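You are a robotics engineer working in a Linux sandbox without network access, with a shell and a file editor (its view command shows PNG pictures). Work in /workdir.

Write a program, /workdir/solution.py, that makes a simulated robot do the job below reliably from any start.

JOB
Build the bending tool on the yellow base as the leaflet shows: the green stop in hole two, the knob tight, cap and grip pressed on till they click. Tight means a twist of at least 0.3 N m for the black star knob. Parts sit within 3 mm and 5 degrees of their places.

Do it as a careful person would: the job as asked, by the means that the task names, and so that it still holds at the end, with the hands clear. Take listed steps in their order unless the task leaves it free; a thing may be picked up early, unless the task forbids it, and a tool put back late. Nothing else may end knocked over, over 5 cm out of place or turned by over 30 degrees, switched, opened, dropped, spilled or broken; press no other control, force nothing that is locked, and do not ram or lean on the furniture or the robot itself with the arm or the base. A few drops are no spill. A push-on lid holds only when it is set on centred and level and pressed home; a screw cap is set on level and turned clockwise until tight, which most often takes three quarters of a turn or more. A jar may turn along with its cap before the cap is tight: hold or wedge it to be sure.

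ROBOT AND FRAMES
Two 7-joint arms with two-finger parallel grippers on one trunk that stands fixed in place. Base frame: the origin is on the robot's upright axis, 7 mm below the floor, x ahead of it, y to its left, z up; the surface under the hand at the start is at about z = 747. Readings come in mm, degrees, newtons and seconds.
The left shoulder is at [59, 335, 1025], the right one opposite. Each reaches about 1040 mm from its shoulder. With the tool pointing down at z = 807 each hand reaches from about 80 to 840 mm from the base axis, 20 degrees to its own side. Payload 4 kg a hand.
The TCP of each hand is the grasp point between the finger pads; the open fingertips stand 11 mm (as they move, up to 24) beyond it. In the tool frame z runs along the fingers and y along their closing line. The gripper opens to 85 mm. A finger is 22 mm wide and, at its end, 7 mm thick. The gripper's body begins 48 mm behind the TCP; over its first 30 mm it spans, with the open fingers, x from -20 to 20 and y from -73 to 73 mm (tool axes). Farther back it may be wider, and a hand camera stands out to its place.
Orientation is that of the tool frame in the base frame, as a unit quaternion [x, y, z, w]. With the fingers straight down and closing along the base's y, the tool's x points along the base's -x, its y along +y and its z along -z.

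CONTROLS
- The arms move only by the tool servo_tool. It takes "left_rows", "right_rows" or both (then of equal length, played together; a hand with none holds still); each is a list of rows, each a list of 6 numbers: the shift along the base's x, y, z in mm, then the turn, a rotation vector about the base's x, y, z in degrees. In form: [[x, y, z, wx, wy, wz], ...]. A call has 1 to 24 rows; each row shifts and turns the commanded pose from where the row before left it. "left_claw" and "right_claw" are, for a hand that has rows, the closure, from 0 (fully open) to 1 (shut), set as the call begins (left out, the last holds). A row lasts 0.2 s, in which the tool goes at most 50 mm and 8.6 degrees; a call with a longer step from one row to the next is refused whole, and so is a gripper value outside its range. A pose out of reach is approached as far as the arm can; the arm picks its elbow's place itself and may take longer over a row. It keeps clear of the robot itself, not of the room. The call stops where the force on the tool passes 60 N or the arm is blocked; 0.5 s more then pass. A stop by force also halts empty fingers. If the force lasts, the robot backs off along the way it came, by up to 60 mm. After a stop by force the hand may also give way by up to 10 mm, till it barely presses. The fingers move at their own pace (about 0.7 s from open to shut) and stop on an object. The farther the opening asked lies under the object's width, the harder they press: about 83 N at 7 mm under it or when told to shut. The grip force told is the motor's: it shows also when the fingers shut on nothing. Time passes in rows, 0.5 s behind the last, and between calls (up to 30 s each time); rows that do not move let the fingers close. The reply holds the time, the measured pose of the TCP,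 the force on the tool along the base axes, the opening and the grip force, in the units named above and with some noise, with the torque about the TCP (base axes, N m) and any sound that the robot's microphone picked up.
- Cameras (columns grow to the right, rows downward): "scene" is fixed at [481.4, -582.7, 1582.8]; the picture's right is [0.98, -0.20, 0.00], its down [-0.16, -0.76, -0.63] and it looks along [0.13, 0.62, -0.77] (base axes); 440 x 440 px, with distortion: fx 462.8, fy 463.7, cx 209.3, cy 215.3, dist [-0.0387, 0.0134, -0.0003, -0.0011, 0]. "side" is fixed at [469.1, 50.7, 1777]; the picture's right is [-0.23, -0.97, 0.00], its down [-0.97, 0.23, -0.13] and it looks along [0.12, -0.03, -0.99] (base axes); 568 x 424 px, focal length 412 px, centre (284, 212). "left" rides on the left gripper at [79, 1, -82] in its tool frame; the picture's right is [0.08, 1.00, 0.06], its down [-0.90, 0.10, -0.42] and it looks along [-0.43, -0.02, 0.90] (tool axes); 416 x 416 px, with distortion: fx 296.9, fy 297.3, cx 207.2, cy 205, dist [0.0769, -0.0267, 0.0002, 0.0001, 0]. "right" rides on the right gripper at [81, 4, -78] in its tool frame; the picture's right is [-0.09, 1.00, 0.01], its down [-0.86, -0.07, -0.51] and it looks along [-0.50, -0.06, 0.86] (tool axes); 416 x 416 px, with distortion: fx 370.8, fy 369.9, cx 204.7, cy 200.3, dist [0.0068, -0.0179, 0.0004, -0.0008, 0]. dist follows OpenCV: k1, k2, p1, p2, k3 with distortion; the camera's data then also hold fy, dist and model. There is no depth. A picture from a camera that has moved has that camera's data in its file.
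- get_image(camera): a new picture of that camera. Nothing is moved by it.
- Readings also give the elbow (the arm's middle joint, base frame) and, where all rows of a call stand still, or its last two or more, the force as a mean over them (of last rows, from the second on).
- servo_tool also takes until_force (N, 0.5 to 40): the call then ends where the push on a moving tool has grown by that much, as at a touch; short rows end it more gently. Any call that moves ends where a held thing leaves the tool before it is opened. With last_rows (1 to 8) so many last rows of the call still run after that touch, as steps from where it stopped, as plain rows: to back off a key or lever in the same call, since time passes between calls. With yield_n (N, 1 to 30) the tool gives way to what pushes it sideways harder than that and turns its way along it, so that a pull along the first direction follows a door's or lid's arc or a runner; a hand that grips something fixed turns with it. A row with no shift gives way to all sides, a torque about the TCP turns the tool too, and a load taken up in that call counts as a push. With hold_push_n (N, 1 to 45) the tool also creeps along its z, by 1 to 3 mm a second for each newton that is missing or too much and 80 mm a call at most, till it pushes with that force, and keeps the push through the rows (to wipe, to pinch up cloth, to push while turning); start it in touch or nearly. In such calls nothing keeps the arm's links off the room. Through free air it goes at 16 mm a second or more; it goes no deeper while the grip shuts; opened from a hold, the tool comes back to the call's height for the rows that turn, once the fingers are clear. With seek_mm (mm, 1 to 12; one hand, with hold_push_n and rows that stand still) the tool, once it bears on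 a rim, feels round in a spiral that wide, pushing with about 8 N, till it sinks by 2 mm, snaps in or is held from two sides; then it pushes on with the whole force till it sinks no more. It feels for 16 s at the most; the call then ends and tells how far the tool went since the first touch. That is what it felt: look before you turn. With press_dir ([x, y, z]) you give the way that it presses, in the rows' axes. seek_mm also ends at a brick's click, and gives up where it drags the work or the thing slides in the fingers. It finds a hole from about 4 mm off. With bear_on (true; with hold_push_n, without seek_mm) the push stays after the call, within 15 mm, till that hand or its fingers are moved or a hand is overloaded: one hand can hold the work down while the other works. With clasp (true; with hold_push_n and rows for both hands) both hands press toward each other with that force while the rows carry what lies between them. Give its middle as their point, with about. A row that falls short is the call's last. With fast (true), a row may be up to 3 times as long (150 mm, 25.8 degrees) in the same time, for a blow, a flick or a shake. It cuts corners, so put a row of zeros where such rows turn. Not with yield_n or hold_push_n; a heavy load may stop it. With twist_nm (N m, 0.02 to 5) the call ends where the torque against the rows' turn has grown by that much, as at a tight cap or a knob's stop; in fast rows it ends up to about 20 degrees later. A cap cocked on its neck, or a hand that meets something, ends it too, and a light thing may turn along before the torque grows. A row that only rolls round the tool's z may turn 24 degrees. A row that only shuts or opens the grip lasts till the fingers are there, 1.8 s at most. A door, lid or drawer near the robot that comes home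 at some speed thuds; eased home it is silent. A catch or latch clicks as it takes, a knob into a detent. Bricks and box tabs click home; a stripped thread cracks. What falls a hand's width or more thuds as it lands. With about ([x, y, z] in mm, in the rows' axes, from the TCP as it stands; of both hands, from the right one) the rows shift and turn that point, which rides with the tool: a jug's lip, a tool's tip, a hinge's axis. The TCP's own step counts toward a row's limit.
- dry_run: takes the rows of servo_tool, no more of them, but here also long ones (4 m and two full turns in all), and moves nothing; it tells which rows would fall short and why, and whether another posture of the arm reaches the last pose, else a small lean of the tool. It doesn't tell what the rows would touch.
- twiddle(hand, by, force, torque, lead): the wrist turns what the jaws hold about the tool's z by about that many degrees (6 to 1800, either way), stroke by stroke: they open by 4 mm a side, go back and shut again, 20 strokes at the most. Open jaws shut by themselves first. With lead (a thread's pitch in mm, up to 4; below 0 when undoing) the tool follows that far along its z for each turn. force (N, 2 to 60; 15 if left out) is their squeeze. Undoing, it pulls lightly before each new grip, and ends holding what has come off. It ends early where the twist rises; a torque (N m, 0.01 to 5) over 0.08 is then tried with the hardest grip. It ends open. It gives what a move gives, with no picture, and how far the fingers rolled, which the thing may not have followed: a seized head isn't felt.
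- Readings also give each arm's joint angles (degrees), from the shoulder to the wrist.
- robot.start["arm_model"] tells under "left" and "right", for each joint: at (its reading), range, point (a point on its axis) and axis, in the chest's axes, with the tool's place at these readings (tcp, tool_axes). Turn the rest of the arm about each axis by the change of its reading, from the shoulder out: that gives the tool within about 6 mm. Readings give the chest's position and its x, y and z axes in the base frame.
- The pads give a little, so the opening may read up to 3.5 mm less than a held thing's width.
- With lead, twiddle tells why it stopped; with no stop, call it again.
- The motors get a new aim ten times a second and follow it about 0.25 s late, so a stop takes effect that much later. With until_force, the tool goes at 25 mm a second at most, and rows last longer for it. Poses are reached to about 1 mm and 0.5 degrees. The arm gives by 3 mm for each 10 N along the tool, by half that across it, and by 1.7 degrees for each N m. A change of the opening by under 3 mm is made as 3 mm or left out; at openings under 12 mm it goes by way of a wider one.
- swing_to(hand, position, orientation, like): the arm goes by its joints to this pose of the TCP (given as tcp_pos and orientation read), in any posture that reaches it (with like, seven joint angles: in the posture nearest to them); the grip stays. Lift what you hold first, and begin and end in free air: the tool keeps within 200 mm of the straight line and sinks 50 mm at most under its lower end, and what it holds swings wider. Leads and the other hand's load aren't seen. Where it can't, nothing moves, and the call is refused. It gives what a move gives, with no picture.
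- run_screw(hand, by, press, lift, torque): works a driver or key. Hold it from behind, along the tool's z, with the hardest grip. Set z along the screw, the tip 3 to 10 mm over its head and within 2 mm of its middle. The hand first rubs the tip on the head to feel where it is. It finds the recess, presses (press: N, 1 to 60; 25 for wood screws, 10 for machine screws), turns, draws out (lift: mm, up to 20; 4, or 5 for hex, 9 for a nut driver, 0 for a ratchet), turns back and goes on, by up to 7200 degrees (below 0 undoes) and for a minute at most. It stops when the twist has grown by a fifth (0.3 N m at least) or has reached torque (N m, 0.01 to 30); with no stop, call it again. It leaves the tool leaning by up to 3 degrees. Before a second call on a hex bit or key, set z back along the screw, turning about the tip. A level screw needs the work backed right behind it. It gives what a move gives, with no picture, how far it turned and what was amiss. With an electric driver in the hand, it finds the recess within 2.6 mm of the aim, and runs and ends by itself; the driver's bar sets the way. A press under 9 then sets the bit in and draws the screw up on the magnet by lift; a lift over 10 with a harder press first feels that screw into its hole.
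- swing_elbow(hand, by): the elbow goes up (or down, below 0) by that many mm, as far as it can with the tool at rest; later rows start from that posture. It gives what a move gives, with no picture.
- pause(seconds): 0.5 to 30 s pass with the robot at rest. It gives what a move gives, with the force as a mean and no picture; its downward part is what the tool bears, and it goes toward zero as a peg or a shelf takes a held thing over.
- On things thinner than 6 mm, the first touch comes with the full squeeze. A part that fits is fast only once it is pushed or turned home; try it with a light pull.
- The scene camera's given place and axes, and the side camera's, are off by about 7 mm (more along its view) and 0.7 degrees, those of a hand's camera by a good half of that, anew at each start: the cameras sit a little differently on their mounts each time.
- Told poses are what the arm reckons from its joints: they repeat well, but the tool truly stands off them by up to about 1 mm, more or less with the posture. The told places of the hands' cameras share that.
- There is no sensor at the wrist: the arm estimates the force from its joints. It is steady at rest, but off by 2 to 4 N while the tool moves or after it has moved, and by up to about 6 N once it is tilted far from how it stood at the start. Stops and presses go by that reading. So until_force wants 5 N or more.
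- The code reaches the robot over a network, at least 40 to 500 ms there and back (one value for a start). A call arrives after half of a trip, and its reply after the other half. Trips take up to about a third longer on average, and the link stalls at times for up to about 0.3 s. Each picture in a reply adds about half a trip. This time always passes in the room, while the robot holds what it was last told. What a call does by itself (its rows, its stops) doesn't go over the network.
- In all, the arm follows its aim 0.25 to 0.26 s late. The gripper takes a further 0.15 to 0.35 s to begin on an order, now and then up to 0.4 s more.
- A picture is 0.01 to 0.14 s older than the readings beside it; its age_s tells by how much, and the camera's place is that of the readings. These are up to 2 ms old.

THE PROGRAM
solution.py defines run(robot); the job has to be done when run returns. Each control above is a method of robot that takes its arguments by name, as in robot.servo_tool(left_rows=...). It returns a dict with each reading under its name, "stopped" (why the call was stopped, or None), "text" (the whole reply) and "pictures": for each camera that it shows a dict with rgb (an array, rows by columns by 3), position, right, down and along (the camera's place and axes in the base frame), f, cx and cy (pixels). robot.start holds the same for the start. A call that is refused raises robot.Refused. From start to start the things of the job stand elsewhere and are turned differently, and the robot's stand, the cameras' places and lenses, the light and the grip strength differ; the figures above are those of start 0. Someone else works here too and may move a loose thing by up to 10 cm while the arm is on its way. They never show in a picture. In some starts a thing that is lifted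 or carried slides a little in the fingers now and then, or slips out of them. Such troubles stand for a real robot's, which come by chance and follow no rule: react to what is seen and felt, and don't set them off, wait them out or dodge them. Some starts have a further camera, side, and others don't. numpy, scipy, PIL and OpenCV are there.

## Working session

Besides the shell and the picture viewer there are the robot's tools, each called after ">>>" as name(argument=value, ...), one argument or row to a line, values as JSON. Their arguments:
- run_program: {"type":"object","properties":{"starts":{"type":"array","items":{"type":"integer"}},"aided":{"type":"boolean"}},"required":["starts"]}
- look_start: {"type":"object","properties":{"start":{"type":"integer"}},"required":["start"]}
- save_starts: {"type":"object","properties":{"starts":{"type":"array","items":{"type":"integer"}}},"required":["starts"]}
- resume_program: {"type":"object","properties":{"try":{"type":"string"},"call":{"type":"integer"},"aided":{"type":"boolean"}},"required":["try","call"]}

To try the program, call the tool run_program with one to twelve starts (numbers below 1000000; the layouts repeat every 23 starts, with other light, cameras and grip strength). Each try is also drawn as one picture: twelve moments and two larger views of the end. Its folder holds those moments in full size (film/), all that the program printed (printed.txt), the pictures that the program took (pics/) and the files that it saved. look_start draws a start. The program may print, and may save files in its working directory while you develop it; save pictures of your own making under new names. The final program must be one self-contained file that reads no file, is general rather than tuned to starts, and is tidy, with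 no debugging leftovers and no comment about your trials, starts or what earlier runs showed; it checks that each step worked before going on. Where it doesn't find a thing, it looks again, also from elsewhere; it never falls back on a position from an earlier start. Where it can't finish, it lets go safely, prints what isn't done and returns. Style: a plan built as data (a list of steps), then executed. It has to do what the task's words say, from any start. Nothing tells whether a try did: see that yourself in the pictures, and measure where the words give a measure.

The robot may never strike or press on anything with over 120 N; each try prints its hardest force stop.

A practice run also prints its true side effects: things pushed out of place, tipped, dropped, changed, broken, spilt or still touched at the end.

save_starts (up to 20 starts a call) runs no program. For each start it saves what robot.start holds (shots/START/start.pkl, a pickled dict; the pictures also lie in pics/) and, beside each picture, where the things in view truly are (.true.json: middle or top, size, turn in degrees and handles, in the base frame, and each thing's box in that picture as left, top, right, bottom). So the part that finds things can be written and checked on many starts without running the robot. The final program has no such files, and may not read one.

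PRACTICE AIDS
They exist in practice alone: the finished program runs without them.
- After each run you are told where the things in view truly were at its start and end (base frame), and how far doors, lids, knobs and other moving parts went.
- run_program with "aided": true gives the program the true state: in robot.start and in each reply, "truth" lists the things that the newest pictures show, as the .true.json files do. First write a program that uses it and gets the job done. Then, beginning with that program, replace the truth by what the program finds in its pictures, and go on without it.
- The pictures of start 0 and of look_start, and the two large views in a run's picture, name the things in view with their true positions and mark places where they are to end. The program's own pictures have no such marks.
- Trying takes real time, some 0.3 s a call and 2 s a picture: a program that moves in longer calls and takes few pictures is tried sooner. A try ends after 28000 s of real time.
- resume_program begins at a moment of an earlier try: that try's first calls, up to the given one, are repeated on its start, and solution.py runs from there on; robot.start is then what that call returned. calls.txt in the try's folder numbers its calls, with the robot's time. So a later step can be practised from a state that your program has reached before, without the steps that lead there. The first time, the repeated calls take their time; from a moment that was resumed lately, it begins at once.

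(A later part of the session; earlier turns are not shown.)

```bash
cd /workdir && cat src/a_geom.py src/b_shape.py src/c_parts.py src/f_arm.py
```

```text
import itertools
from typing import NamedTuple

import cv2
import numpy as np
from scipy import ndimage
from scipy.spatial import cKDTree
from scipy.spatial.transform import Rotation

# ---------------------------------------------------------------- geometry (mm, degrees)

X, Y, UP = np.eye(3)


def norm(v):
    return np.linalg.norm(v, axis=-1)


def unit(v):
    v = np.asarray(v, float)
    return v / (norm(v)[..., None] + 1e-12)


def wrap(angle, period=360):
    return (angle + period / 2) % period - period / 2


def ramp(value, zero, one):
    return np.clip((value - zero) / (one - zero), 0, 1)


def heading(angle):
    a = np.radians(angle)
    return np.stack([np.cos(a), np.sin(a), np.zeros_like(a)], -1)


def bearing(v):
    return np.degrees(np.arctan2(v[..., 1], v[..., 0]))


def angle_between(a, b):
    return np.degrees(np.arctan2(norm(np.cross(a, b)), a @ b))


def turn(vector):
    return cv2.Rodrigues(np.radians(np.asarray(vector, float)))[0]


def turn_vector(matrix):
    return Rotation.from_matrix(matrix).as_rotvec(degrees=True)


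def swing(a, b):
    """The rotation vector of the least turn that takes direction a to direction b."""
    return unit(np.cross(a, b)) * angle_between(a, b)


class Pose:
    """A place p and a set of axes R."""

    def __init__(self, p=(0, 0, 0), R=None):
        self.p = np.array(p, float)
        self.R = np.eye(3) if R is None else R

    def __call__(self, points):
        return np.asarray(points, float) @ self.R.T + self.p

    def __matmul__(self, other):
        return Pose(self(other.p), self.R @ other.R)

    def inv(self):
        return Pose(-self.p @ self.R, self.R.T)

    def shifted(self, by):
        return Pose(self.p + by, self.R)

    def turned(self, vector, about):
        R = turn(vector)
        return Pose(about + R @ (self.p - about), R @ self.R)

    @property
    def axis(self):
        return self.R[:, 2]

    @property
    def yaw(self):
        return bearing(self.R[:, 0])


# ---------------------------------------------------------------- shapes

class Prism:
    """An outline (anticlockwise) drawn up from z0 to z1; a bore if hollow."""

    def __init__(self, outline, z0, z1, hollow=False, bevel=0.3):
        closed = np.vstack([outline, outline[:1]])
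        run = np.r_[0, np.cumsum(norm(np.diff(closed, axis=0)))]
        at = np.linspace(0, run[-1], int(np.clip(run[-1] / 1.5, 24, 200)), endpoint=False)
        self.ring = np.stack([np.interp(at, run, c) for c in closed.T], 1)
        self.pitch = at[1]
        self.tangent = unit(np.roll(self.ring, -1, 0) - np.roll(self.ring, 1, 0))
        self.normal = self.tangent[:, ::-1] * [1, -1]
        self.z0, self.z1, self.hollow, self.bevel = z0, z1, hollow, bevel
        self.centre = self.ring.mean(0)
        inner = self.ring - self.centre - (bevel + 0.15) * self.normal
        self.radii = np.interp(np.arange(-180, 181), bearing(inner), norm(inner), period=360)

    def covers(self, xy):
        d = xy - self.centre
        return norm(d) < self.radii[np.rint(bearing(d)).astype(int) + 180]

    def edges(self, eye):
        """Points and directions of the rims and side outlines that face the eye."""
        facing = np.sum((eye[:2] - self.ring) * self.normal, 1) > 0
        rim = self.ring + self.normal * (self.bevel if self.hollow else -self.bevel)
        points, ways = [], []
        for z, open_to_eye in ((self.z1 - self.bevel, eye[2] > self.z1), (self.z0 + self.bevel, eye[2] < self.z0)):
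            seen = (facing & (not self.hollow)) | open_to_eye
            points.append(np.c_[rim[seen], np.full(seen.sum(), z)])
            ways.append(np.c_[self.tangent[seen], np.zeros(seen.sum())])
        if not self.hollow:
            heights = np.arange(self.z0 + 1.5, self.z1 - 1, max(self.pitch, 1.5))
            for i in np.flatnonzero(facing != np.roll(facing, 1)):
                points.append(np.c_[np.tile(self.ring[i], (len(heights), 1)), heights])
                ways.append(np.tile(UP, (len(heights), 1)))
        return np.vstack(points), np.vstack(ways)

    def hides(self, points, eye):
        ray = unit(eye - points)
        rise = np.where(np.abs(ray[:, 2]) < 1e-6, 1e-6, ray[:, 2])
        ends = (np.array([[self.z0 + self.bevel + 0.1], [self.z1 - self.bevel - 0.1]]) - points[:, 2]) / rise
        flat = np.maximum(norm(ray[:, :2]), 1e-6)
        nearest = np.sum((self.centre - points[:, :2]) * ray[:, :2], 1) / flat ** 2
        first = np.maximum(np.maximum(ends.min(0), 0.2), nearest - self.radii.max() / flat)
        last = np.minimum(np.minimum(ends.max(0), norm(eye - points)), nearest + self.radii.max() / flat)
        hidden = last > first
        t = first[hidden, None] + (last - first)[hidden, None] * np.linspace(0, 1, 7)
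        hidden[hidden] = self.covers(points[hidden, None, :2] + t[..., None] * ray[hidden, None, :2]).any(1)
        return hidden

    def skin(self, step):
        """Points all over the surface."""
        ring = self.ring[::max(1, int(step / self.pitch))]
        face = grid(self.centre, self.radii.max(), step)
        face = face[self.covers(face)]
        layers = [(ring, z) for z in np.linspace(self.z0, self.z1, int((self.z1 - self.z0) / step) + 2)]
        return np.vstack([np.c_[xy, np.full(len(xy), z)] for xy, z in layers + [(face, self.z0), (face, self.z1)]])


def grid(centre, half, step):
    line = np.arange(-int(half / step), int(half / step) + 1) * step
    return np.stack(np.meshgrid(line, line, indexing='ij'), -1).reshape(-1, 2) + centre[:2]


def circle(radius, at=(0, 0)):
    return heading(np.arange(0, 360, 3.))[:, :2] * np.reshape(radius, (-1, 1)) + at[:2]


def rod(diameter, z0, z1, at=(0, 0), bevel=0.3):
    return Prism(circle(diameter / 2, at), z0, z1, bevel=bevel)


def bore(diameter, z0, z1, at=(0, 0)):
    return Prism(circle(diameter / 2, at), z0, z1, hollow=True)


def block(length, width, z0, z1, at=(0, 0)):
    return Prism(np.array([[1, 1], [-1, 1], [-1, -1], [1, -1]]) * [length / 2, width / 2] + at[:2], z0, z1)


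class Shape:
    """A rigid thing made of prisms."""

    def __init__(self, *prisms):
        self.prisms = prisms
        self.solids = [p for p in prisms if not p.hollow]
        step = max(2, max(p.radii.max() for p in prisms) / 30)
        self.skin = np.vstack([p.skin(step) for p in self.solids])
        self.middle = (self.skin.min(0) + self.skin.max(0)) / 2

    def hides(self, points, eye):
        return np.any([s.hides(points, eye) for s in self.solids], 0)

    def edges(self, eye):
        points, ways = (np.vstack(a) for a in zip(*(p.edges(eye) for p in self.prisms)))
        seen = ~self.hides(points, eye)
        return points[seen], ways[seen]


# ---------------------------------------------------------------- the kit, at its nominal size

PLATE, SHOULDER, POST_TOP, PITCH = 20, 74, 94.5, 1.5
HOLES = {number: 55 * heading(angle) for number, angle in ((1, 150), (2, 190), (3, 230))}
BOLTS = [60 * heading(angle) for angle in (105, 45, -60)]
LEVER_TOP, ROLLER_SEAT, SPIGOT, SPIGOT_TOP = 22, 52, 175, 62


def lever_outline():
    ends = np.vstack([circle(22), circle(13, (SPIGOT, 0))]).astype(np.float32)
    return cv2.convexHull(ends)[:, 0].astype(float)


SHAPES = {
    'base': Shape(rod(150, 0, PLATE), rod(16, PLATE, SHOULDER), rod(9, SHOULDER, POST_TOP),
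                  *(bore(11.4, 0, PLATE, at) for at in HOLES.values()),
                  *(rod(17.8, PLATE, PLATE + 1.5, at) for at in BOLTS),
                  *(rod(14.4, PLATE + 1.5, PLATE + 6, at) for at in BOLTS)),
    'ring': Shape(rod(36, 0, 8), bore(16.2, 0, 8)),
    'lever': Shape(rod(36, 0, 14), Prism(lever_outline(), 14, LEVER_TOP),
                   rod(12, LEVER_TOP, SPIGOT_TOP, (SPIGOT, 0), bevel=0.6),
                   bore(15.8, 0, LEVER_TOP), bore(11.8, 14, LEVER_TOP, (ROLLER_SEAT, 0))),
    'die': Shape(rod(50, 0, 6.5), rod(44, 6.5, 17.5), rod(50, 17.5, 24), bore(15.6, 0, 24)),
    'washer': Shape(rod(34, 0, 6), bore(10.4, 0, 6)),
    'knob': Shape(rod(23.5, 0, 12.5), Prism(circle(18.4 - 2.45 * np.cos(np.radians(np.arange(0, 360, 3) * 6))), 12.5, 24),
                  bore(17, 0, 24), bore(10, 0, 24)),
    'pin': Shape(rod(12, 0, 14), rod(22, 14, 17), rod(12, 17, 37.5), rod(7.6, 37.5, 47)),
    'roller': Shape(rod(32, 0, 20), bore(11.8, 0, 20)),
    'cap': Shape(rod(22, 0, 14, bevel=0.6)),
    'grip': Shape(rod(25.8, 0, 68.3), rod(19, 68.3, 72)),
    'stop': Shape(rod(11.6, 0, 14), rod(28, 14, 68, bevel=0.4)),
    'holder': Shape(block(224, 84, 0, 3), block(99, 35, 3, 17), *(bore(13, 3, 17, (x, 0)) for x in (-32, 32)),
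                    *(rod(9, 3, 13, (x, 0)) for x in (-88, 88))),
    'rest': Shape(block(106, 16, 0, 6), *(block(14, 52, 0, 18, (x, 0)) for x in (-60, 60))),
    'stand': Shape(block(170, 76, 0, 4), block(170, 50, 4, 30), *(rod(15, 30, 163, (x, 0)) for x in (-58, 0, 58)),
                   *(rod(8, 163, 177, (x, 0)) for x in (-58, 0, 58))),
    'leaflet': Shape(block(420, 306, -1, 0, (0, 153))),
}
COLOURS = {'base': 'yellow', 'ring': 'yellow', 'lever': 'red', 'die': 'black', 'washer': 'steel', 'knob': 'black',
           'pin': 'steel', 'roller': 'steel', 'cap': 'blue', 'grip': 'black', 'stop': 'green',
           'holder': 'wood', 'rest': 'wood', 'stand': 'wood'}


# ---------------------------------------------------------------- arms

SIDES = {'left': 1, 'right': -1}
UPPER_ARM, FOREARM, WRIST = 421, 314.4, 309.5
PARKED_JOINTS = [-50, 20, -28, 85, 10, 78, 0]
FINGER_GAP = 5


class Setback(Exception):
    """A step did not go as planned."""


def tool_axes(facing, lean=0):
    """Fingers down, the camera on the side toward facing, the fingers leaning toward that side."""
    return turn(heading(facing - 90) * lean) @ turn(facing * UP) @ np.diag([1., -1, -1])


def posture(side, tool):
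    """Roughly, at this pose of the tool: the arm's stretch, its upper arm's slope, its wrist's twist, bend and roll."""
    span = tool.p - WRIST * tool.axis - [59, 335 * SIDES[side], 1025]
    stretch, ahead = norm(span), unit(span)
    outward = unit([-span[1], span[0], 0]) * SIDES[side]
    aside = unit(unit(UP - ahead * ahead[2]) + 0.27 * outward)
    along = min((UPPER_ARM ** 2 - FOREARM ** 2 + stretch ** 2) / (2 * stretch), UPPER_ARM - 1)
    elbow = along * ahead + np.sqrt(UPPER_ARM ** 2 - along ** 2) * aside
    forearm = unit(span - elbow)
    fold = unit(forearm * (elbow @ forearm) - elbow) @ unit(tool.axis - forearm * (tool.axis @ forearm))
    twist, bend = np.degrees(np.arccos(np.clip([fold, forearm @ tool.axis], -1, 1)))
    slope = np.degrees(np.arcsin(ahead[2]) + np.arccos(along / UPPER_ARM))
    return stretch, slope, twist, bend, bearing(forearm @ tool.R)


def strain(side, tool):
    """0 for a pose that is easy for the arm, 1 at the edge of what it can do, infinite beyond."""
    stretch, slope, twist, bend, roll = posture(side, tool)
    worst = max(0, (stretch - 660) / 68, (360 - stretch) / 70, (slope - 74) / 16, (twist - 50) / 55,
                (40 - bend) / 22, (bend - 90) / 20, (abs(roll) - 70) / 75)
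    return worst ** 2 if worst <= 1 else np.inf


def way(side, start, goal, pace=45, roll=None):
    """Poses along the straight way, a row apart; the wrist rolls the way round that its range allows."""
    leans = [swing(-UP, pose.axis) for pose in (start, goal)]
    first, last = (bearing(turn(-lean) @ pose.R[:, 0]) for lean, pose in zip(leans, (start, goal)))
    tipping = norm(leans[1] - leans[0])

    def spun(spin):
        count = int(max(norm(goal.p - start.p) / pace, (np.hypot(tipping, spin) + tipping / 2) / 8.4)) + 1
        return [Pose(start.p + t * (goal.p - start.p),
                     turn(leans[0] + t * (leans[1] - leans[0])) @ tool_axes(first + t * spin))
                for t in np.linspace(0, 1, count + 1)]

    poses = spun(wrap(last - first))
    rolls = ([] if roll is None else [roll]) + [posture(side, pose)[-1] for pose in poses]
    laps = round((rolls[-1] - rolls[0] - wrap(np.diff(rolls)).sum()) / 360)
    return spun(wrap(last - first) + 360 * laps) if laps else poses


def rows_along(poses):
    return [[*(b.p - a.p), *turn_vector(b.R @ a.R.T)] for a, b in zip(poses, poses[1:])]


class Hand:
    """An arm with its gripper and camera; load is the part that it holds, in the tool frame."""

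    def __init__(self, robot, side):
        self.robot, self.side, self.reply = robot, side, robot.start
        self.aim, self.load, self.bias, self.sounds = self.tool, None, 0, ''
        self.camera = Camera(robot.start['pictures'].get(side) or self.picture(), self.tool)
        self.parking = Pose([430, 560 * SIDES[side], 1060], tool_axes(30 * SIDES[side]))

    def reading(self, name):
        return np.array(self.reply[f'{self.side}_{name}'], float)

    @property
    def tool(self):
        return Pose(self.reading('tcp_pos'), Rotation.from_quat(self.reading('orientation')).as_matrix())

    @property
    def opening(self):
        return float(self.reading('gripper_width'))

    @property
    def roll(self):
        return -SIDES[self.side] * self.reading('joint angles')[6]

    @property
    def touched(self):
        return 'as much as was asked' in (self.reply['stopped'] or '')

    @property
    def laden(self):
        return bool(self.load) and self.reading('grip_force') > 1.5 and self.opening > 5

    def carried(self, tool=None):
        return self.load.at((tool or self.tool) @ self.load.pose)

    def note(self, reply):
        self.reply = reply
        self.sounds += f" {reply.get('heard') or ''}"

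    def picture(self):
        return self.robot.get_image(camera=self.side)['pictures'][self.side]

    def look(self):
        self.rest()
        return View(self.picture(), self.camera, self.opening)

    def rest(self, seconds=0.5):
        self.note(self.robot.pause(seconds=seconds))

    def twist(self, samples=6):
        """The mean torque about the upright."""
        total = 0
        for _ in range(samples):
            self.rest()
            total += self.reading('torque')[2]
        return total / samples

    def send(self, rows, **options):
        """Plays the rows; tells whether they ran to their end."""
        for first in range(0, len(rows), 24):
            options[f'{self.side}_rows'] = np.array(rows[first:first + 24], float).tolist()
            self.note(self.robot.servo_tool(**options))
            if self.reply['stopped'] or 'out of reach' in self.reply['text']:
                self.aim = self.tool
                return False
        return True

    def move(self, goal, pace, **options):
        """Goes straight to the goal, more slowly if the arm can't keep up; tells whether it touched nothing."""
        start, line = self.aim, unit(goal.p - self.aim.p)
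        ended = self.send(rows_along(way(self.side, start, goal, pace, self.roll)), **options)
        if ended:
            self.aim = goal
        elif self.touched:
            self.aim = Pose(start.p + line * (line @ (self.tool.p - start.p)), self.tool.R)
        elif 'was blocked;' in self.reply['text'] and pace > 4 and norm(self.reading('ft_force')) < 15:
            return self.move(goal, pace / 3, **options)
        else:
            raise Setback(f"the {self.side} hand was stopped ({self.reply['stopped'] or 'out of reach'})")
        return ended

    def go(self, goal, pace=45, **options):
        """Moves through free air, and learns how far the arm sags from its aim."""
        if not self.move(goal, pace, **options):
            raise Setback(f'the {self.side} hand touched something')
        tool = self.tool
        self.aim = Pose((goal.p + tool.p) / 2, turn(turn_vector(tool.R @ goal.R.T) / 2) @ goal.R)

    def lower(self, goal, force=8):
        """Goes down to the goal or until it touches, and eases off; gives how far above the goal it got."""
        self.move(goal, 2, until_force=force)
        reached = self.tool.p[2]
        if reached > self.aim.p[2] + 1:
            self.move(self.aim.shifted((reached - self.aim.p[2]) * UP), 10)
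        return reached - goal.p[2]

    def push_down(self, force):
        self.send(np.zeros((6, 6)), hold_push_n=force, press_dir=[0, 0, -1])
        self.aim = self.tool

    def unwind(self):
        """From free air: parks the arm in its usual posture if it has wound itself up at the shoulder."""
        joints = self.reading('joint angles')
        if joints[1] < 0 or np.abs(joints - PARKED_JOINTS).max() > 45:
            log('UNWIND', self.side, joints)  # DEV
            self.note(self.robot.swing_to(hand=self.side, position=self.parking.p.tolist(), like=PARKED_JOINTS,
                                          orientation=Rotation.from_matrix(self.parking.R).as_quat().tolist()))
            self.aim = self.tool
        log('   parked', self.side, self.reading('joint angles'))  # DEV

    def open_to(self, opening):
        self.send(np.zeros((1, 6)), **{f'{self.side}_claw': float(np.clip(1 - opening / 85, 0, 1))})

    def let_go(self):
        self.open_to(self.opening + 2 * FINGER_GAP)
        self.aim, self.load = self.tool, None
```

```bash
cd /workdir && cat src/d_view.py src/e_fit.py
```

```text
# ---------------------------------------------------------------- pictures

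CELL = 2.5
AREA = np.stack(np.meshgrid(np.arange(240, 1080, CELL), np.arange(-660, 720, CELL), indexing='ij'), -1)


def fingertip(opening):
    """How far the fingertips stand beyond the TCP at this opening."""
    return np.sqrt(57.15 ** 2 - (opening / 2 - 5.5) ** 2) - 33.2


def pads(opening):
    """The finger pads as a body in the tool frame."""
    corners = [(fingertip(opening) - 4, -7, -90), (fingertip(opening) - 4, 7, 0)]
    outline = np.vstack([4 * heading(a + np.arange(0, 91, 15.))[:, :2] + (u, v) for u, v, a in corners]
                        + [[fingertip(opening) - 37.5, v] for v in (11, -11)])
    shape = Shape(Prism(outline, opening / 2, opening / 2 + 6.5, bevel=0),
                  Prism(outline, -opening / 2 - 6.5, -opening / 2, bevel=0))
    return Body('pads', Pose(R=np.c_[UP, X, Y]), 1.0, shape)


class Body:
    """A shape with a pose and a size."""

    def __init__(self, name, pose, scale, shape=None):
        self.name, self.pose, self.scale = name, pose, scale
        self.shape = shape or SHAPES[name]

    def at(self, pose):
        return Body(self.name, pose, self.scale, self.shape)

    def point(self, local):
        return self.pose(np.asarray(local, float) * self.scale)

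    @property
    def middle(self):
        return self.point(self.shape.middle)

    @property
    def skin(self):
        return self.point(self.shape.skin)

    def local(self, points):
        return self.pose.inv()(points) / self.scale

    def edges(self, eye):
        points, ways = self.shape.edges(self.local(eye))
        return self.point(points), ways @ self.pose.R.T

    def hides(self, points, eye):
        return self.shape.hides(self.local(points), self.local(eye))


class Camera:
    """A hand's camera: where it is told to sit on the tool, and where it was found to sit."""

    def __init__(self, picture, tool):
        self.told = self.mount = tool.inv() @ camera_pose(picture)
        self.casts = []


def camera_pose(picture):
    axes = np.c_[picture['right'], picture['down'], picture['along']]
    return Pose(picture['position'], Rotation.from_matrix(axes).as_matrix())


class View:
    """A picture from a hand's camera, freed of its distortion."""

    def __init__(self, picture, camera, opening):
        self.camera, self.opening = camera, opening
        self.tool = camera_pose(picture) @ camera.told.inv()
        self.focal = np.array([picture['f'], picture.get('fy', picture['f'])])
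        self.middle = np.array([picture['cx'], picture['cy']])
        self.size = np.array(picture['rgb'].shape[1::-1])
        self.lens = np.vstack([np.c_[np.diag(self.focal), self.middle], UP])
        distortion = np.array(picture.get('dist', np.zeros(5)), float)
        u, v = cv2.initUndistortRectifyMap(self.lens, distortion, None, self.lens, tuple(self.size), cv2.CV_32FC1)
        straight = cv2.remap(np.float32(picture['rgb']), u, v, cv2.INTER_CUBIC, borderMode=cv2.BORDER_REPLICATE)
        self.rgb = cv2.GaussianBlur(np.clip(straight, 0, 255), (0, 0), 0.8)
        self.framed = (np.minimum(u, v) > 2) & (u < self.size[0] - 3) & (v < self.size[1] - 3)
        self.framed[[0, -1]] = self.framed[:, [0, -1]] = False
        self.mask_fingers()
        self.grain = self.edge_directions()
        self.tint = np.log(self.rgb + 8) @ np.float32([[1 / 3, 1, 0], [1 / 3, -1, 1], [1 / 3, 0, -1]])
        self.usual = np.median(self.tint[self.clear][::7], 0)
        camera.casts.append(self.usual[1:])

    def colour(self, name):
        """Per pixel, from 0 to 1, how much it looks like this colour, judged against the bench's."""
        light, red, yellow = np.moveaxis(self.tint - np.float32([self.usual[0], *np.median(self.camera.casts, 0)]), 2, 0)
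        return self.clear * {
            'black': lambda: ramp(light, -0.2, -0.55) * ramp(np.hypot(red + 0.1, yellow + 0.1), 0.4, 0.25),
            'steel': lambda: ramp(red + yellow, -0.03, -0.13) * ramp(red + yellow, -0.7, -0.5) * ramp(light, -0.8, -0.5),
            'wood': lambda: ramp(red + yellow, 0.05, 0.18) * ramp(red, 0.35, 0.25),
            'yellow': lambda: ramp(yellow, 0.1, 0.4) * ramp(np.abs(red - 0.15), 0.4, 0.25),
            'red': lambda: ramp(red, 0.25, 0.45) * ramp(yellow - red, 0.1, -0.1),
            'green': lambda: ramp(red, -0.15, -0.35) * ramp(yellow, -0.15, 0),
            'blue': lambda: ramp(yellow, -0.25, -0.4) * ramp(red, -0.1, -0.2),
        }[name]()

    def edge_directions(self):
        """Per pixel a complex number: its angle is twice the edge's, its size near 1 on a clear edge."""
        du, dv = (cv2.Sobel(self.rgb, cv2.CV_32F, *order) / 8 for order in ((1, 0), (0, 1)))
        faint = 0.015 * (norm(self.rgb) + 30)
        grain = np.sum((dv - 1j * du) ** 2, 2) / (np.sum(du ** 2 + dv ** 2, 2) + faint ** 2)
        return grain.astype(np.complex64)

    @property
    def pose(self):
        return self.tool @ self.camera.mount

    def pixels(self, in_camera):
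        return in_camera[..., :2] / np.maximum(in_camera[..., 2:], 1) * self.focal + self.middle

    def project(self, points):
        return self.pixels(self.pose.inv()(points))

    def read(self, layer, uv):
        index = np.clip(uv + 0.5, 0, self.size - 1).astype(np.int32)
        return layer[index[..., 1], index[..., 0]]

    def sees(self, body):
        """The share of the body that is in the picture and not behind the fingers."""
        skin = body.shape.skin
        return self.read(self.clear, self.project(body.point(skin[::len(skin) // 60]))).mean()

    def from_above(self, layer, z):
        """The layer as it would look laid over the work area at height z."""
        to_camera = self.pose.inv()
        plane = np.c_[CELL * to_camera.R[:, 1], CELL * to_camera.R[:, 0], to_camera([*AREA[0, 0], z])]
        return cv2.warpPerspective(np.float32(layer), self.lens @ plane, AREA.shape[1::-1],
                                   flags=cv2.INTER_LINEAR | cv2.WARP_INVERSE_MAP)

    def mask_fingers(self, margin=1.2):
        clear = self.framed.astype(np.uint8)
        half, tip = self.opening / 2, fingertip(self.opening)
        boxes = (((-11, 11), (half, half + 6.5), (tip - 38, tip)),
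                 ((-8, 8), (half + 6, half + 14), (tip - 45, tip - 4)),
                 ((-20, 20), (min(half + 4, 20), max(half + 25, 62)), (-70, tip - 40)),
                 ((-36, 36), (0, 45), (-80, -56)))
        for side, box in itertools.product((1, -1), boxes):
            corners = np.array(list(itertools.product(*(np.array(box) + [-margin, margin])))) * [1, side, 1]
            cv2.fillConvexPoly(clear, cv2.convexHull(np.int32(np.rint(self.project(self.tool(corners))))), 0)
        self.clear = clear.astype(bool)

    def find_edges(self, points, ways, reach, mask):
        """For each edge point: how many pixels off the picture's edge lies, how sure that is, and how
        the pixel moves across the edge as the point moves."""
        pose = self.pose
        q = pose.inv()(points)
        uv = self.pixels(q)
        along = unit(self.project(points + 0.1 * ways) - uv)
        across = along[:, ::-1] * [1, -1]
        steps = np.arange(-reach - 1, reach + 1.01, 0.5)
        profile = 0
        for side in (-1, 0, 1):
            at = np.float32((uv + side * along)[:, None] + across[:, None] * steps[:, None])
            profile += cv2.remap(self.rgb, at[..., 0], at[..., 1], cv2.INTER_LINEAR, borderMode=cv2.BORDER_REPLICATE) / 3
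        slope = norm(profile[:, 2:] - profile[:, :-2]) / (norm(profile.mean(1))[:, None] + 30)
        before, peak, after, steps = slope[:, :-2], slope[:, 1:-1], slope[:, 2:], steps[2:-2]
        merit = peak * np.exp(-(steps / reach) ** 2) * (peak >= before) * (peak >= after) * self.read(mask, at[:, 2:-2])
        best = np.arange(len(uv)), merit.argmax(1)
        before, peak, after = before[best], peak[best], after[best]
        offset = steps[best[1]] + np.clip(0.25 * (before - after) / np.minimum(before - 2 * peak + after, -1e-6), -1, 1)
        weight = peak ** 2 / (peak ** 2 + 0.035 ** 2) * (merit[best] > 0) * self.read(mask, uv)
        gain = across * self.focal / np.maximum(q[:, 2:], 1)
        gain = np.c_[gain, -np.sum(gain * q[:, :2], 1) / np.maximum(q[:, 2], 1)]
        return offset, weight, gain @ pose.R.T


# ---------------------------------------------------------------- fitting shapes to pictures

def visible_edges(body, view, others=()):
    eye = view.pose.p
    points, ways = body.edges(eye)
    seen = view.read(view.framed, view.project(points))
    for other in others:
        seen[seen] = ~other.hides(points[seen], eye)
    return points[seen], ways[seen]


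def robust_step(rows, offsets, weights, spread, drift, reach):
    """The step that best explains the offsets; drift is the way already gone, spread its likely size."""
    rows, offsets, weights = np.vstack(rows), np.concatenate(offsets), np.concatenate(weights)
    prior = 1 / np.maximum(spread, 1e-5) ** 2
    step = np.zeros(rows.shape[1])
    for width in np.array([1, 0.5, 0.3, 0.25]) * reach:
        weighted = rows.T * (weights / (1 + ((offsets - rows @ step) / width) ** 2))
        step = np.linalg.solve(weighted @ rows + np.diag(prior), weighted @ offsets - prior * drift)
    return step


def fit(body, views, shift, tilt=(0, 0, 0), others=(), reaches=(5, 4, 3, 2.5), frame=None):
    """Moves the body until its edges lie on those in the views. shift and tilt are how far it is likely
    to be off along and about the axes of the frame. Gives the body and the share of its edges found."""
    frame = frame or body.pose
    drift, share = np.zeros(6), 0.0
    for reach in reaches:
        rows, offsets, weights, count = [], [], [], 0
        pivot = frame(drift[:3])
        for view in views:
            points, ways = visible_edges(body, view, others)
            if len(points):
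                offset, weight, gain = view.find_edges(points, ways, reach, view.clear)
                rows.append(np.c_[gain @ frame.R, np.radians(np.cross(points - pivot, gain)) @ frame.R])
                offsets.append(offset)
                weights.append(weight)
                count += view.read(view.clear, view.project(points)).sum()
        if count < 10:
            return body, 0.0
        step = robust_step(rows, offsets, weights, np.r_[shift, tilt], drift, reach)
        drift += step
        body = body.at(body.pose.turned(frame.R @ step[3:], pivot).shifted(frame.R @ step[:3]))
        left = np.concatenate(offsets) - np.vstack(rows) @ step
        share = np.sum(np.concatenate(weights) * np.exp(-(left / 1.2) ** 2)) / count
    return body, share


def calibrate(base, views, reaches):
    """Fits the base's pose and size, and with them the cameras' mounts, to the base and the fingers."""
    cameras = list(dict.fromkeys(view.camera for view in views))
    spread = np.r_[50, 50, 50, 30, 0.1, np.tile([5, 5, 5, 0.6, 0.6, 0.6], len(cameras)), np.full(3 * len(views), 0.25)]
    first_view = 5 + 6 * len(cameras)
    drift = np.zeros(len(spread))
    for reach in reaches:
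        rows, offsets, weights = [], [], []
        for k, view in enumerate(views):
            fingers = pads(view.opening)
            mount, own = 5 + 6 * cameras.index(view.camera), first_view + 3 * k
            for body, mask in ((base, view.clear), (fingers.at(view.tool @ fingers.pose), view.framed)):
                points, ways = visible_edges(body, view)
                if len(points) < 10:
                    continue
                offset, weight, gain = view.find_edges(points, ways, reach, mask)
                row = np.zeros((len(points), len(spread)))
                row[:, mount:mount + 3] = -gain @ view.tool.R
                row[:, mount + 3:mount + 6] = -np.radians(np.cross(points - view.tool.p, gain)) @ view.tool.R
                if body is base:
                    arm = points - base.pose.p
                    row[:, :3] = row[:, own:own + 3] = gain
                    row[:, 3], row[:, 4] = np.radians(np.cross(arm, gain)[:, 2]), np.sum(arm * gain, 1)
                rows.append(row)
                offsets.append(offset)
                weights.append(weight if body is base else weight * 0.2)
        step = robust_step(rows, offsets, weights, spread, drift, reach)
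        drift[:first_view] += step[:first_view]
        base = base.at(base.pose.turned(step[3] * UP, base.pose.p).shifted(step[:3]))
        base.scale *= 1 + step[4]
        for camera, change in zip(cameras, step[5:first_view].reshape(-1, 6)):
            camera.mount = Pose(change[:3], turn(change[3:])) @ camera.mount
        for view in views:
            view.mask_fingers()
    return base
```

```bash
cd /workdir && cat src/g_find.py src/h_plan.py
```

```text
# ---------------------------------------------------------------- finding things

# How a thing may lie: the tilt of its axis, its height over the bench, and the turns worth trying.
ONCE, ROUND, FINE = (0,), range(0, 360, 12), range(0, 360, 4)
USUAL_WAYS = {
    'holder': [(0, 0, FINE[:45])], 'rest': [(0, 0, FINE[:45])], 'stand': [(0, 0, FINE[:45])],
    'ring': [(0, 8, ONCE), (0, 2, ONCE)], 'washer': [(0, 8, ONCE), (0, 2, ONCE)], 'lever': [(3, 2, FINE)],
    'die': [(0, 0, ONCE)], 'knob': [(0, 0, ROUND[:5])], 'pin': [(0, 1, ONCE)], 'roller': [(0, 0, ONCE)],
    'cap': [(0, 0, ONCE)], 'grip': [(90, 0, ROUND[:15])], 'stop': [(0, 0, ONCE)],
}
LYING = {'lever': 4.7, 'die': 90, 'knob': 90, 'pin': 103.5, 'roller': 90, 'cap': 90, 'grip': 90, 'stop': 90}
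TUMBLED_WAYS = {
    'die': [(90, 0, ROUND[:15])], 'knob': [(180, 0, ROUND[:5]), (59, 0, ROUND), (90, 0, ROUND)],
    'pin': [(103.5, 0, ROUND)], 'roller': [(90, 0, ROUND[:15])], 'cap': [(90, 0, ROUND[:15])],
    'grip': [(0, 0, ONCE)], 'stop': [(90, 0, ROUND), (180, 0, ONCE)],
}


def least_score(name):
    return 0.17 if name == 'pin' else 0.33


def laid(name, scale, tilt, yaw, spot):
    """The thing with its middle over the spot and its lowest point at the spot's height."""
    body = Body(name, Pose(R=turn(yaw * UP) @ turn(tilt * Y)), 1.0 if name == 'stand' else scale)
    return body.at(body.pose.shifted(spot - np.r_[body.middle[:2], body.skin[:, 2].min()]))


def overlay(views, layers, z):
    """The mean of the views' layers over the work area at height z."""
    total = sum(view.from_above(layer, z) for view, layer in zip(views, layers))
    return total / (sum(view.from_above(view.clear, z) for view in views) + 0.2)


def edginess(views, z):
    return overlay(views, [cv2.blur(np.abs(view.grain) * view.clear, (21, 21)) * view.clear for view in views], z)


def footprint(body):
    cells = np.rint((body.skin - body.middle)[:, :2] / CELL).astype(int)
    half = np.abs(cells).max(0) + 2
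    mask = np.zeros(2 * half + 1, np.float32)
    mask[tuple((cells + half).T)] = 1
    mask = cv2.morphologyEx(mask, cv2.MORPH_CLOSE, np.ones((3, 3)))
    return mask / mask.sum()


def cells_under(bodies):
    mask = np.zeros(AREA.shape[:2], np.uint8)
    for body in bodies:
        cells = np.rint((body.skin[:, :2] - AREA[0, 0]) / CELL)[:, ::-1]
        cv2.fillConvexPoly(mask, cv2.convexHull(cells.astype(np.int32)), 1)
    return mask > 0


def edge_scores(body, views, shifts=np.zeros((1, 3))):
    """How well the body's edges show in the views, for each of these small shifts of it."""
    total, weight = np.zeros(len(shifts)), 0.3
    for view in views:
        if view.sees(body):
            points, ways = body.edges(view.pose.p)
            points, ways = (a[::len(a) // 70 + 1] for a in (points, ways))
            along = unit(view.project(points + 0.1 * ways) - view.project(points)) @ [1, -1j]
            uv = view.project(points + shifts[:, None])
            clear = view.read(view.clear, uv)
            total += np.mean((view.read(view.grain, uv) * along ** 2).real * clear, 1)
            weight += clear.mean(1)
    return total / weight


def scan(body, views, merit):
    """Tries the body on all cells of some merit; gives (score, merit, body) for the best of each patch."""
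    cells = np.argwhere(merit > 0)
    patches = (cells // 20) @ [1000, 1]
    for patch in np.unique(patches):
        index = tuple(cells[patches == patch].T)
        shifts = np.c_[AREA[index] - body.middle[:2], np.zeros(len(index[0]))]
        centre = shifts.mean(0)
        scores = edge_scores(body.at(body.pose.shifted(centre)), views, shifts - centre) * merit[index]
        yield scores.max(), merit[index][scores.argmax()], body.at(body.pose.shifted(shifts[scores.argmax()]))


def grooves(grip, views):
    """How plainly the grooves, 7 mm apart, show on the half taken for the grip's open end."""
    heights, total = np.arange(9.5, 30.5, 0.5), 0
    for view in views:
        facing = bearing(grip.local(view.pose.p)) + np.arange(-45, 46, 5)
        uv = view.project(grip.point(13 * heading(facing) + heights[:, None, None] * UP))
        if view.read(view.clear, uv).all():
            light = view.read(view.tint, uv)[..., 0].mean(1)
            light -= np.polyval(np.polyfit(heights, light, 2), heights)
            total += abs(light @ np.exp(2j * np.pi * heights / 7))
    return total


def fit_loose(body, views):
    """Fits a thing that lies loose, seen from several sides."""
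    views = [view for view in views if view.sees(body)]
    tilt = 6 if body.name == 'lever' else 0

    def refit(guess):
        return fit(guess, views, (5, 5, 3), (tilt, tilt, 8), reaches=(7, 5, 3, 2.5), frame=Pose(guess.middle))

    body, share = refit(body)
    if body.name == 'grip' and body.pose.axis[2] < 0.5:
        reverse = body.at(body.pose.turned(180 * UP, body.middle))
        return refit(max(body, reverse, key=lambda grip: grooves(grip, views)))
    return refit(body) if body.name == 'lever' else (body, share)


def candidates(name, ways, views, base, free, count=6):
    """The likeliest poses of the thing, each as (score, body)."""
    layers = [view.colour(COLOURS[name]) for view in views]
    bench, found, best = base.pose.p[2], [], []
    for tilt, height, yaws in ways:
        bodies = [laid(name, base.scale, tilt, yaw, (bench + height) * UP) for yaw in yaws]
        z = np.median(bodies[0].skin[:, 2])
        colour, edgy = overlay(views, layers, z) * free, edginess(views, z)
        masks = [footprint(body) for body in bodies]
        covers = [cv2.filter2D(np.float32(colour), -1, mask) for mask in masks]
        least = 0.2
        if len(yaws) > 5 and COLOURS[name] != 'steel':
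            least = np.maximum(0.4, 0.9 * ndimage.maximum_filter(np.max(covers, 0), max(masks[0].shape) // 2))
        for body, mask, cover in zip(bodies, masks, covers):
            if (cover > least).any():
                likely = (cover > least) & (cv2.filter2D(edgy, -1, mask) > 0.08)
                found += scan(body, views, np.sqrt(cover * likely))
    for _, merit, body in sorted(found, key=lambda item: -item[0]):
        if len(best) < count and all(norm(body.pose.p - other.pose.p) > 15 for _, other in best):
            best.append((merit, body))
    fitted = [(merit, *fit_loose(body, views)) for merit, body in best]
    return [(merit * np.sqrt(share * max(0, edge_scores(body, views)[0])), body) for merit, body, share in fitted]


def overlap(a, b):
    """Whether two bodies take up much of the same room."""
    def inside(body, other):
        points = other.local(body.skin[::5])
        return np.any([s.covers(points[:, :2]) & (points[:, 2] > s.z0 + 1) & (points[:, 2] < s.z1 - 1)
                       for s in other.shape.solids], 0).mean()
    return max(inside(a, b), inside(b, a)) > 0.15 or \
        ('wood' not in (COLOURS.get(a.name), COLOURS.get(b.name)) and norm((a.middle - b.middle)[:2]) < 14)


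def find_things(ways, views, base, known):
    """Finds the things named in ways beside the known bodies; where two claim a place, the likelier gets it."""
    free = ~cells_under([body for body in known if COLOURS.get(body.name) != 'wood'])
    free &= (norm(AREA - base.pose.p[:2]) < 560) & (sum(view.from_above(view.clear, base.pose.p[2]) for view in views) > 1.5)
    claims = [claim for name in ways for claim in candidates(name, ways[name], views, base, free)]
    found = {}
    for score, body in sorted(claims, key=lambda claim: -claim[0]):
        if body.name not in found and score > least_score(body.name) \
                and not any(overlap(body, other) for other in [*known, *found.values()]):
            found[body.name] = body
            body.score = score  # DEV
    return found


def spot_base(views, z):
    """Roughly where the yellow base is."""
    yellow = ndimage.gaussian_filter(overlay(views, [view.colour('yellow') ** 2 for view in views], z), 45 / CELL)
    return np.r_[AREA.reshape(-1, 2)[yellow.argmax()], z]


def measure_base(spot, views):
    """The base as seen from near by; None if that isn't the base."""
    prisms = SHAPES['base'].prisms
    views = [view for view in views if view.read(view.clear, view.project(spot))]
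    disc = calibrate(Body('base', Pose(spot - PLATE * UP), 1.0, Shape(*prisms[:3])), views, (24, 24, 16, 12, 8, 6))
    marks = Body('base', disc.pose, disc.scale, Shape(*prisms[3:9]))
    pose = max((Pose(disc.pose.p, turn(yaw * UP)) for yaw in FINE), key=lambda p: edge_scores(marks.at(p), views[-8:])[0])
    base = calibrate(Body('base', pose, disc.scale), views, (8, 6, 4, 3, 2.5, 2.5))
    return base if edge_scores(marks.at(base.pose), views)[0] > 0.5 else None


def find_leaflet(views, base):
    """The leaflet, which leans back behind the base and about square to it."""
    offset = (AREA - base.pose.p[:2]) @ base.pose.R[:2, :2]
    behind = 1.0 * (np.abs(offset - [30, 280]) < [130, 70]).all(2)
    guesses = [Body('leaflet', Pose(base.pose.p, turn(yaw * UP) @ base.pose.R @ turn(60 * X)), 1.0)
               for yaw in np.arange(-6, 6.1, 1.5)]
    _, _, leaflet = max((hit for guess in guesses for hit in scan(guess, views, behind)), key=lambda hit: hit[0])
    return fit(leaflet, views, (5, 5, 0), (0, 0, 2), reaches=(8, 6, 4, 3), frame=Pose(leaflet.pose.p))[0]


# ---------------------------------------------------------------- choosing holds and routes

HOVER = 110
ANY_SIDE, LEANS = range(0, 360, 15), range(-60, 61, 12)
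ASTRIDE, FROM_FOOT = [*range(66, 115, 12), *range(-114, -65, 12)], (132, -132)


class Grasp(NamedTuple):
    """Where a part may be held: its width there, how far above its foot the fingertips stay, the sides
    that the camera may be on (all alike to the part), how the fingers may lean, and how far along it is."""
    width: float
    floor: float
    sides: range = ANY_SIDE
    leans: range = LEANS
    along: float = 0
    cost: float = 0


GRASPS = {
    'ring': [Grasp(36, 1.4)], 'die': [Grasp(50, 3)], 'washer': [Grasp(34, 1.4)], 'pin': [Grasp(12, 19.5)],
    'roller': [Grasp(32, 3)], 'cap': [Grasp(22, 2.5)], 'grip': [Grasp(26, 32)], 'stop': [Grasp(28, 36)],
    'knob': [Grasp(37.5, 11, range(30, 360, 60)), Grasp(41.7, 11, range(0, 360, 60), cost=1)],
    'lever': [Grasp(45 - 0.103 * x, 14, (180,), range(-30, 31, 10), x, abs(x - 72) / 25) for x in (56, 72, 88)],
}
# These don't do for fitting a part; they serve to lay it down elsewhere or another way up.
MAKESHIFT_GRASPS = {
    'die': [Grasp(50, 1, (0, 180), ASTRIDE)], 'pin': [Grasp(12, 19.5, (0, 180), ASTRIDE)],
    'roller': [Grasp(32, -1, (0, 180), ASTRIDE)],
    'knob': [Grasp(41.7, 7, (0, 180), ASTRIDE), Grasp(37.5, 4, range(30, 360, 60), FROM_FOOT)],
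    'cap': [Grasp(22, -4, (0, 180), ASTRIDE), Grasp(22, -6.5, ANY_SIDE, FROM_FOOT)],
    'grip': [Grasp(26, 25, (0, 180), ASTRIDE), Grasp(26, 20, ANY_SIDE, FROM_FOOT)],
    'stop': [Grasp(28, 28, (0, 180), ASTRIDE), Grasp(28, 28, ANY_SIDE, FROM_FOOT)],
    'lever': [Grasp(37.6, 14, (0,), range(-10, 31, 10), 72)]
    + [Grasp(12, LEVER_TOP + 3, (side,), range(-24, 37, 12), SPIGOT, 0.8 + abs(abs(side) - 90) / 40)
       for side in (-115, -90, -65, 65, 90, 115)],
}


class Transfer(NamedTuple):
    """How a part gets to a target: hold is the tool's pose in the part's frame."""
    cost: float = np.inf
    side: str = ''
    width: float = 0
    hold: Pose = None
    target: Pose = None


def gripper_boxes(width, spare):
    """One side of the gripper as boxes: x, y and z ranges, the radius of the edges, the least gap to keep."""
    inner, outer, tip = width / 2, width / 2 + spare, fingertip(width)
    return np.array([(-11, 11, inner, outer + 6.5, tip - 38, tip, 3.2, 1.2),
                     (-9, 9, inner, outer + 13, tip - 50, tip - 6, 2, 1.5),
                     (-19.5, 19.5, inner - 3, outer + 33, tip - 62, tip - 40, 6, 2.5),
                     (-20, 20, 9, 71, -105, tip - 60, 10, 3),
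                     (-20, 20, -40, 40, -105, -51, 2, 3),
                     (-45, 45, -45, 45, -380, -85, 44, 8),
                     (-55, -30, -18, 18, -118, -82, 2, 6),
                     (40, 100, -18, 18, -118, -76, 2, 6),
                     (35, 80, -47, 47, -162, -143, 2, 8)])


class Room:
    """The bench and the things on it, as something to keep clear of."""

    def __init__(self, bodies, bench):
        self.points, self.bench = np.vstack([body.skin for body in bodies]), bench
        self.tree = cKDTree(self.points)

    def gaps(self, tool, width, spare=0):
        """For each box of the gripper: its gap to the things, its height over the bench, the least allowed."""
        boxes = gripper_boxes(width, spare)
        low, high, radius, least = boxes[:, 0:6:2], boxes[:, 1:6:2], boxes[:, 6], boxes[:, 7]
        middle, half = (low + high) / 2, (high - low) / 2 - radius[:, None]
        bottom = np.minimum(tool(middle), tool(middle * [1, -1, 1]))[:, 2] - half @ np.abs(tool.R[2]) - radius
        points = self.points[self.points[:, 2] > bottom.min() + (1 if spare else -40)]
        x, y, z = tool.inv()(points).T
        near = np.c_[x, np.abs(y), z][(np.abs(x - 20) < 115) & (np.abs(y) < 105) & (z < 60)]
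        gaps = norm(np.maximum(np.abs(near[:, None] - middle) - half, 0)).min(0, initial=200) - radius
        return gaps, bottom - self.bench, least

    def crowding(self, tool, width):
        """0 if the opened gripper comes down to this pose with room to spare, infinite if it can't."""
        worst = 0
        for lift in (0, 20, 40):
            gaps, heights, least = self.gaps(tool.shifted(lift * UP), width, FINGER_GAP)
            if (np.minimum(gaps, heights + 1) < least).any():
                return np.inf
            worst = max(worst, np.sum((least / gaps) ** 2))
        return worst

    def leeway(self, hand, tool):
        """The least gap around the hand and its load at this pose."""
        leeway = np.min(self.gaps(tool, hand.opening)[:2])
        if hand.load:
            skin = hand.carried(tool).skin[::7]
            leeway = min(leeway, self.tree.query(skin, distance_upper_bound=40)[0].min(), skin[:, 2].min() - self.bench)
        return leeway


def cheapest(options, further_cost):
    """The best of the (cost, option) pairs; the further cost is reckoned only where it can matter."""
    best = np.inf, None
    for cost, option in sorted(options, key=lambda pair: pair[0]):
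        if cost < best[0]:
            best = min(best, (cost + further_cost(option), option), key=lambda pair: pair[0])
    return best


def hold_pose(part, bench, grasp, lean, side):
    """The tool in the part's frame, with as much of the pads on the part as its floor and the bench allow."""
    sin, cos = np.abs(heading(lean)[1::-1])
    beyond = min(5, abs(lean) / 3) * cos
    if abs(part.pose.axis[2]) < 0.8:
        beyond = min(12, part.point((grasp.floor + 4) * UP)[2] - bench - 2) - 4 - 7 * cos
    tip = part.scale * (grasp.along * X + grasp.floor * UP) + (4 + 7 * sin) * UP + np.sign(lean) * beyond * heading(side)
    axes = tool_axes(side, lean)
    return Pose(tip - (fingertip(grasp.width * part.scale) - 4) * axes[:, 2], axes)


def effort(arm, tool, rise, shunned):
    """How hard it is for the arm to come down to this pose; poses like those that have failed count extra."""
    slant, skew = angle_between(tool.axis, -UP), abs(tool.R[2, 1])
    grazing = max(0, angle_between(tool.R @ [-80, 0, 95], -UP) - 50)
    failures = sum(np.exp(-(norm(turn_vector(tool.R @ pose.R.T)) / 20) ** 2 - (norm(tool.p - pose.p) / 40) ** 2)
                   for side, pose in shunned if side == arm)
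    reaching = (strain(arm, tool) + strain(arm, tool.shifted(rise * UP))) / 2
    return reaching + (slant / 55) ** 2 + (grazing / 40) ** 2 + 3 * skew + failures


def plan_transfer(room, part, target, rise, grasps, shunned):
    """The easiest way to take the part from where it lies to the target in one hold."""
    best = Transfer()
    for arm, grasp in itertools.product(SIDES, grasps):
        width = grasp.width * part.scale
        for lean in sorted(grasp.leans, key=abs):
            holds = {side: hold_pose(part, room.bench, grasp, lean, side) for side in grasp.sides}
            total, sides = grasp.cost, []
            for pose, height in ((part.pose, HOVER + 50 * (part.name == 'lever')), (target, rise)):
                efforts = [(total + effort(arm, pose @ hold, height, shunned), side) for side, hold in holds.items()]
                total, side = cheapest([pair for pair in efforts if pair[0] < best.cost],
                                       lambda side: room.crowding(pose @ holds[side], width))
                if total >= best.cost:
                    break
                sides.append(side)
            else:
                best = Transfer(total, arm, width, holds[sides[0]], target @ Pose(R=turn((sides[1] - sides[0]) * UP)))
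    return best


def helix(tool, centre, angle):
    """Poses, a row apart, that follow the knob along its thread by this angle, clockwise if positive."""
    return [tool.turned(-part * UP, centre).shifted(-PITCH * part / 360 * UP)
            for part in np.linspace(0, angle, int(abs(angle) / 7.6) + 2)]


def plan_stroke(room, knob, shunned):
    """The arm, the first pose and the angle of the handiest stroke on the knob."""
    grasp, options = GRASPS['knob'][0], []
    for arm, lean, side, angle in itertools.product(SIDES, (0, 8, 16, 24), grasp.sides, (60, 120, 180)):
        start = knob.pose @ hold_pose(knob, room.bench, grasp, lean, side)
        hardest = max(effort(arm, tool, 40, shunned) for tool in helix(start, knob.pose.p, angle)[::2])
        options.append((hardest + 72 / angle + lean / 30, (arm, start, angle)))
    return cheapest(options, lambda option: max(room.crowding(tool, grasp.width * knob.scale + 5)
                                                for tool in helix(option[1], knob.pose.p, option[2])[::2]))[1]


def plan_route(room, hand, goal):
    """Poses to pass on the way to the goal: straight there, or higher up and nearer to the shoulder."""
    def drawn_in(pose, rise, pull):
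        return pose.shifted(rise * UP + pull * unit(([59, 335 * SIDES[hand.side], 0] - pose.p) * [1, 1, 0]))

    def trouble(route):
        poses = [pose for a, b in zip([hand.aim] + route, route) for pose in way(hand.side, a, b, 20)[1:]]
        return sum(20 * ramp(room.leeway(hand, pose), 25, 0) ** 3 + ramp(strain(hand.side, pose), 0.7, 1.3) ** 2
                   for pose in poses)

    routes = [(0, [goal])]
    for rise, pull in itertools.product((30, 70, 130, 200), (0, 60, 150)):
        level = min(hand.aim.p[2], goal.p[2]) + rise
        first, last = (drawn_in(pose, max(level - pose.p[2], rise - 70, 0), pull) for pose in (hand.aim, goal))
        upright = Pose([450, (first.p[1] + last.p[1]) / 2, room.bench + 240], tool_axes(0))
        cost = 0.2 + (rise + pull) / 300
        routes += [(cost, [first, last, goal]), (cost + 0.7, [first, upright, last, goal])]
    return cheapest(routes, trouble)[1]


def plan_view(room, hand, spot, distance, earlier):
    """A pose from which the hand's camera sees the spot, and from another side than the earlier views did."""
    options = []
    for facing, lean, extra in itertools.product(ANY_SIDE, range(-15, 46, 15), (0, 60, 130)):
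        axes = tool_axes(facing, lean)
        ray = axes @ hand.camera.mount.R @ unit([0, -0.1, 1])
        tool = Pose(spot - (distance + extra) * ray - axes @ hand.camera.mount.p, axes)
        likeness = sum(np.exp(-(angle_between(ray, spot - view.pose.p) / 25) ** 2)
                       + np.exp(-(wrap(facing - view.tool.yaw) / 50) ** 2) for view in earlier)
        if tool.p[2] > room.bench + 125:
            options.append((strain(hand.side, tool) + 2 * likeness + extra / 100
                            + norm(turn_vector(axes @ hand.aim.R.T)) / 400, tool))
    return cheapest(options, lambda tool: 0 if room.leeway(hand, tool) > 25 else np.inf)[1]
```

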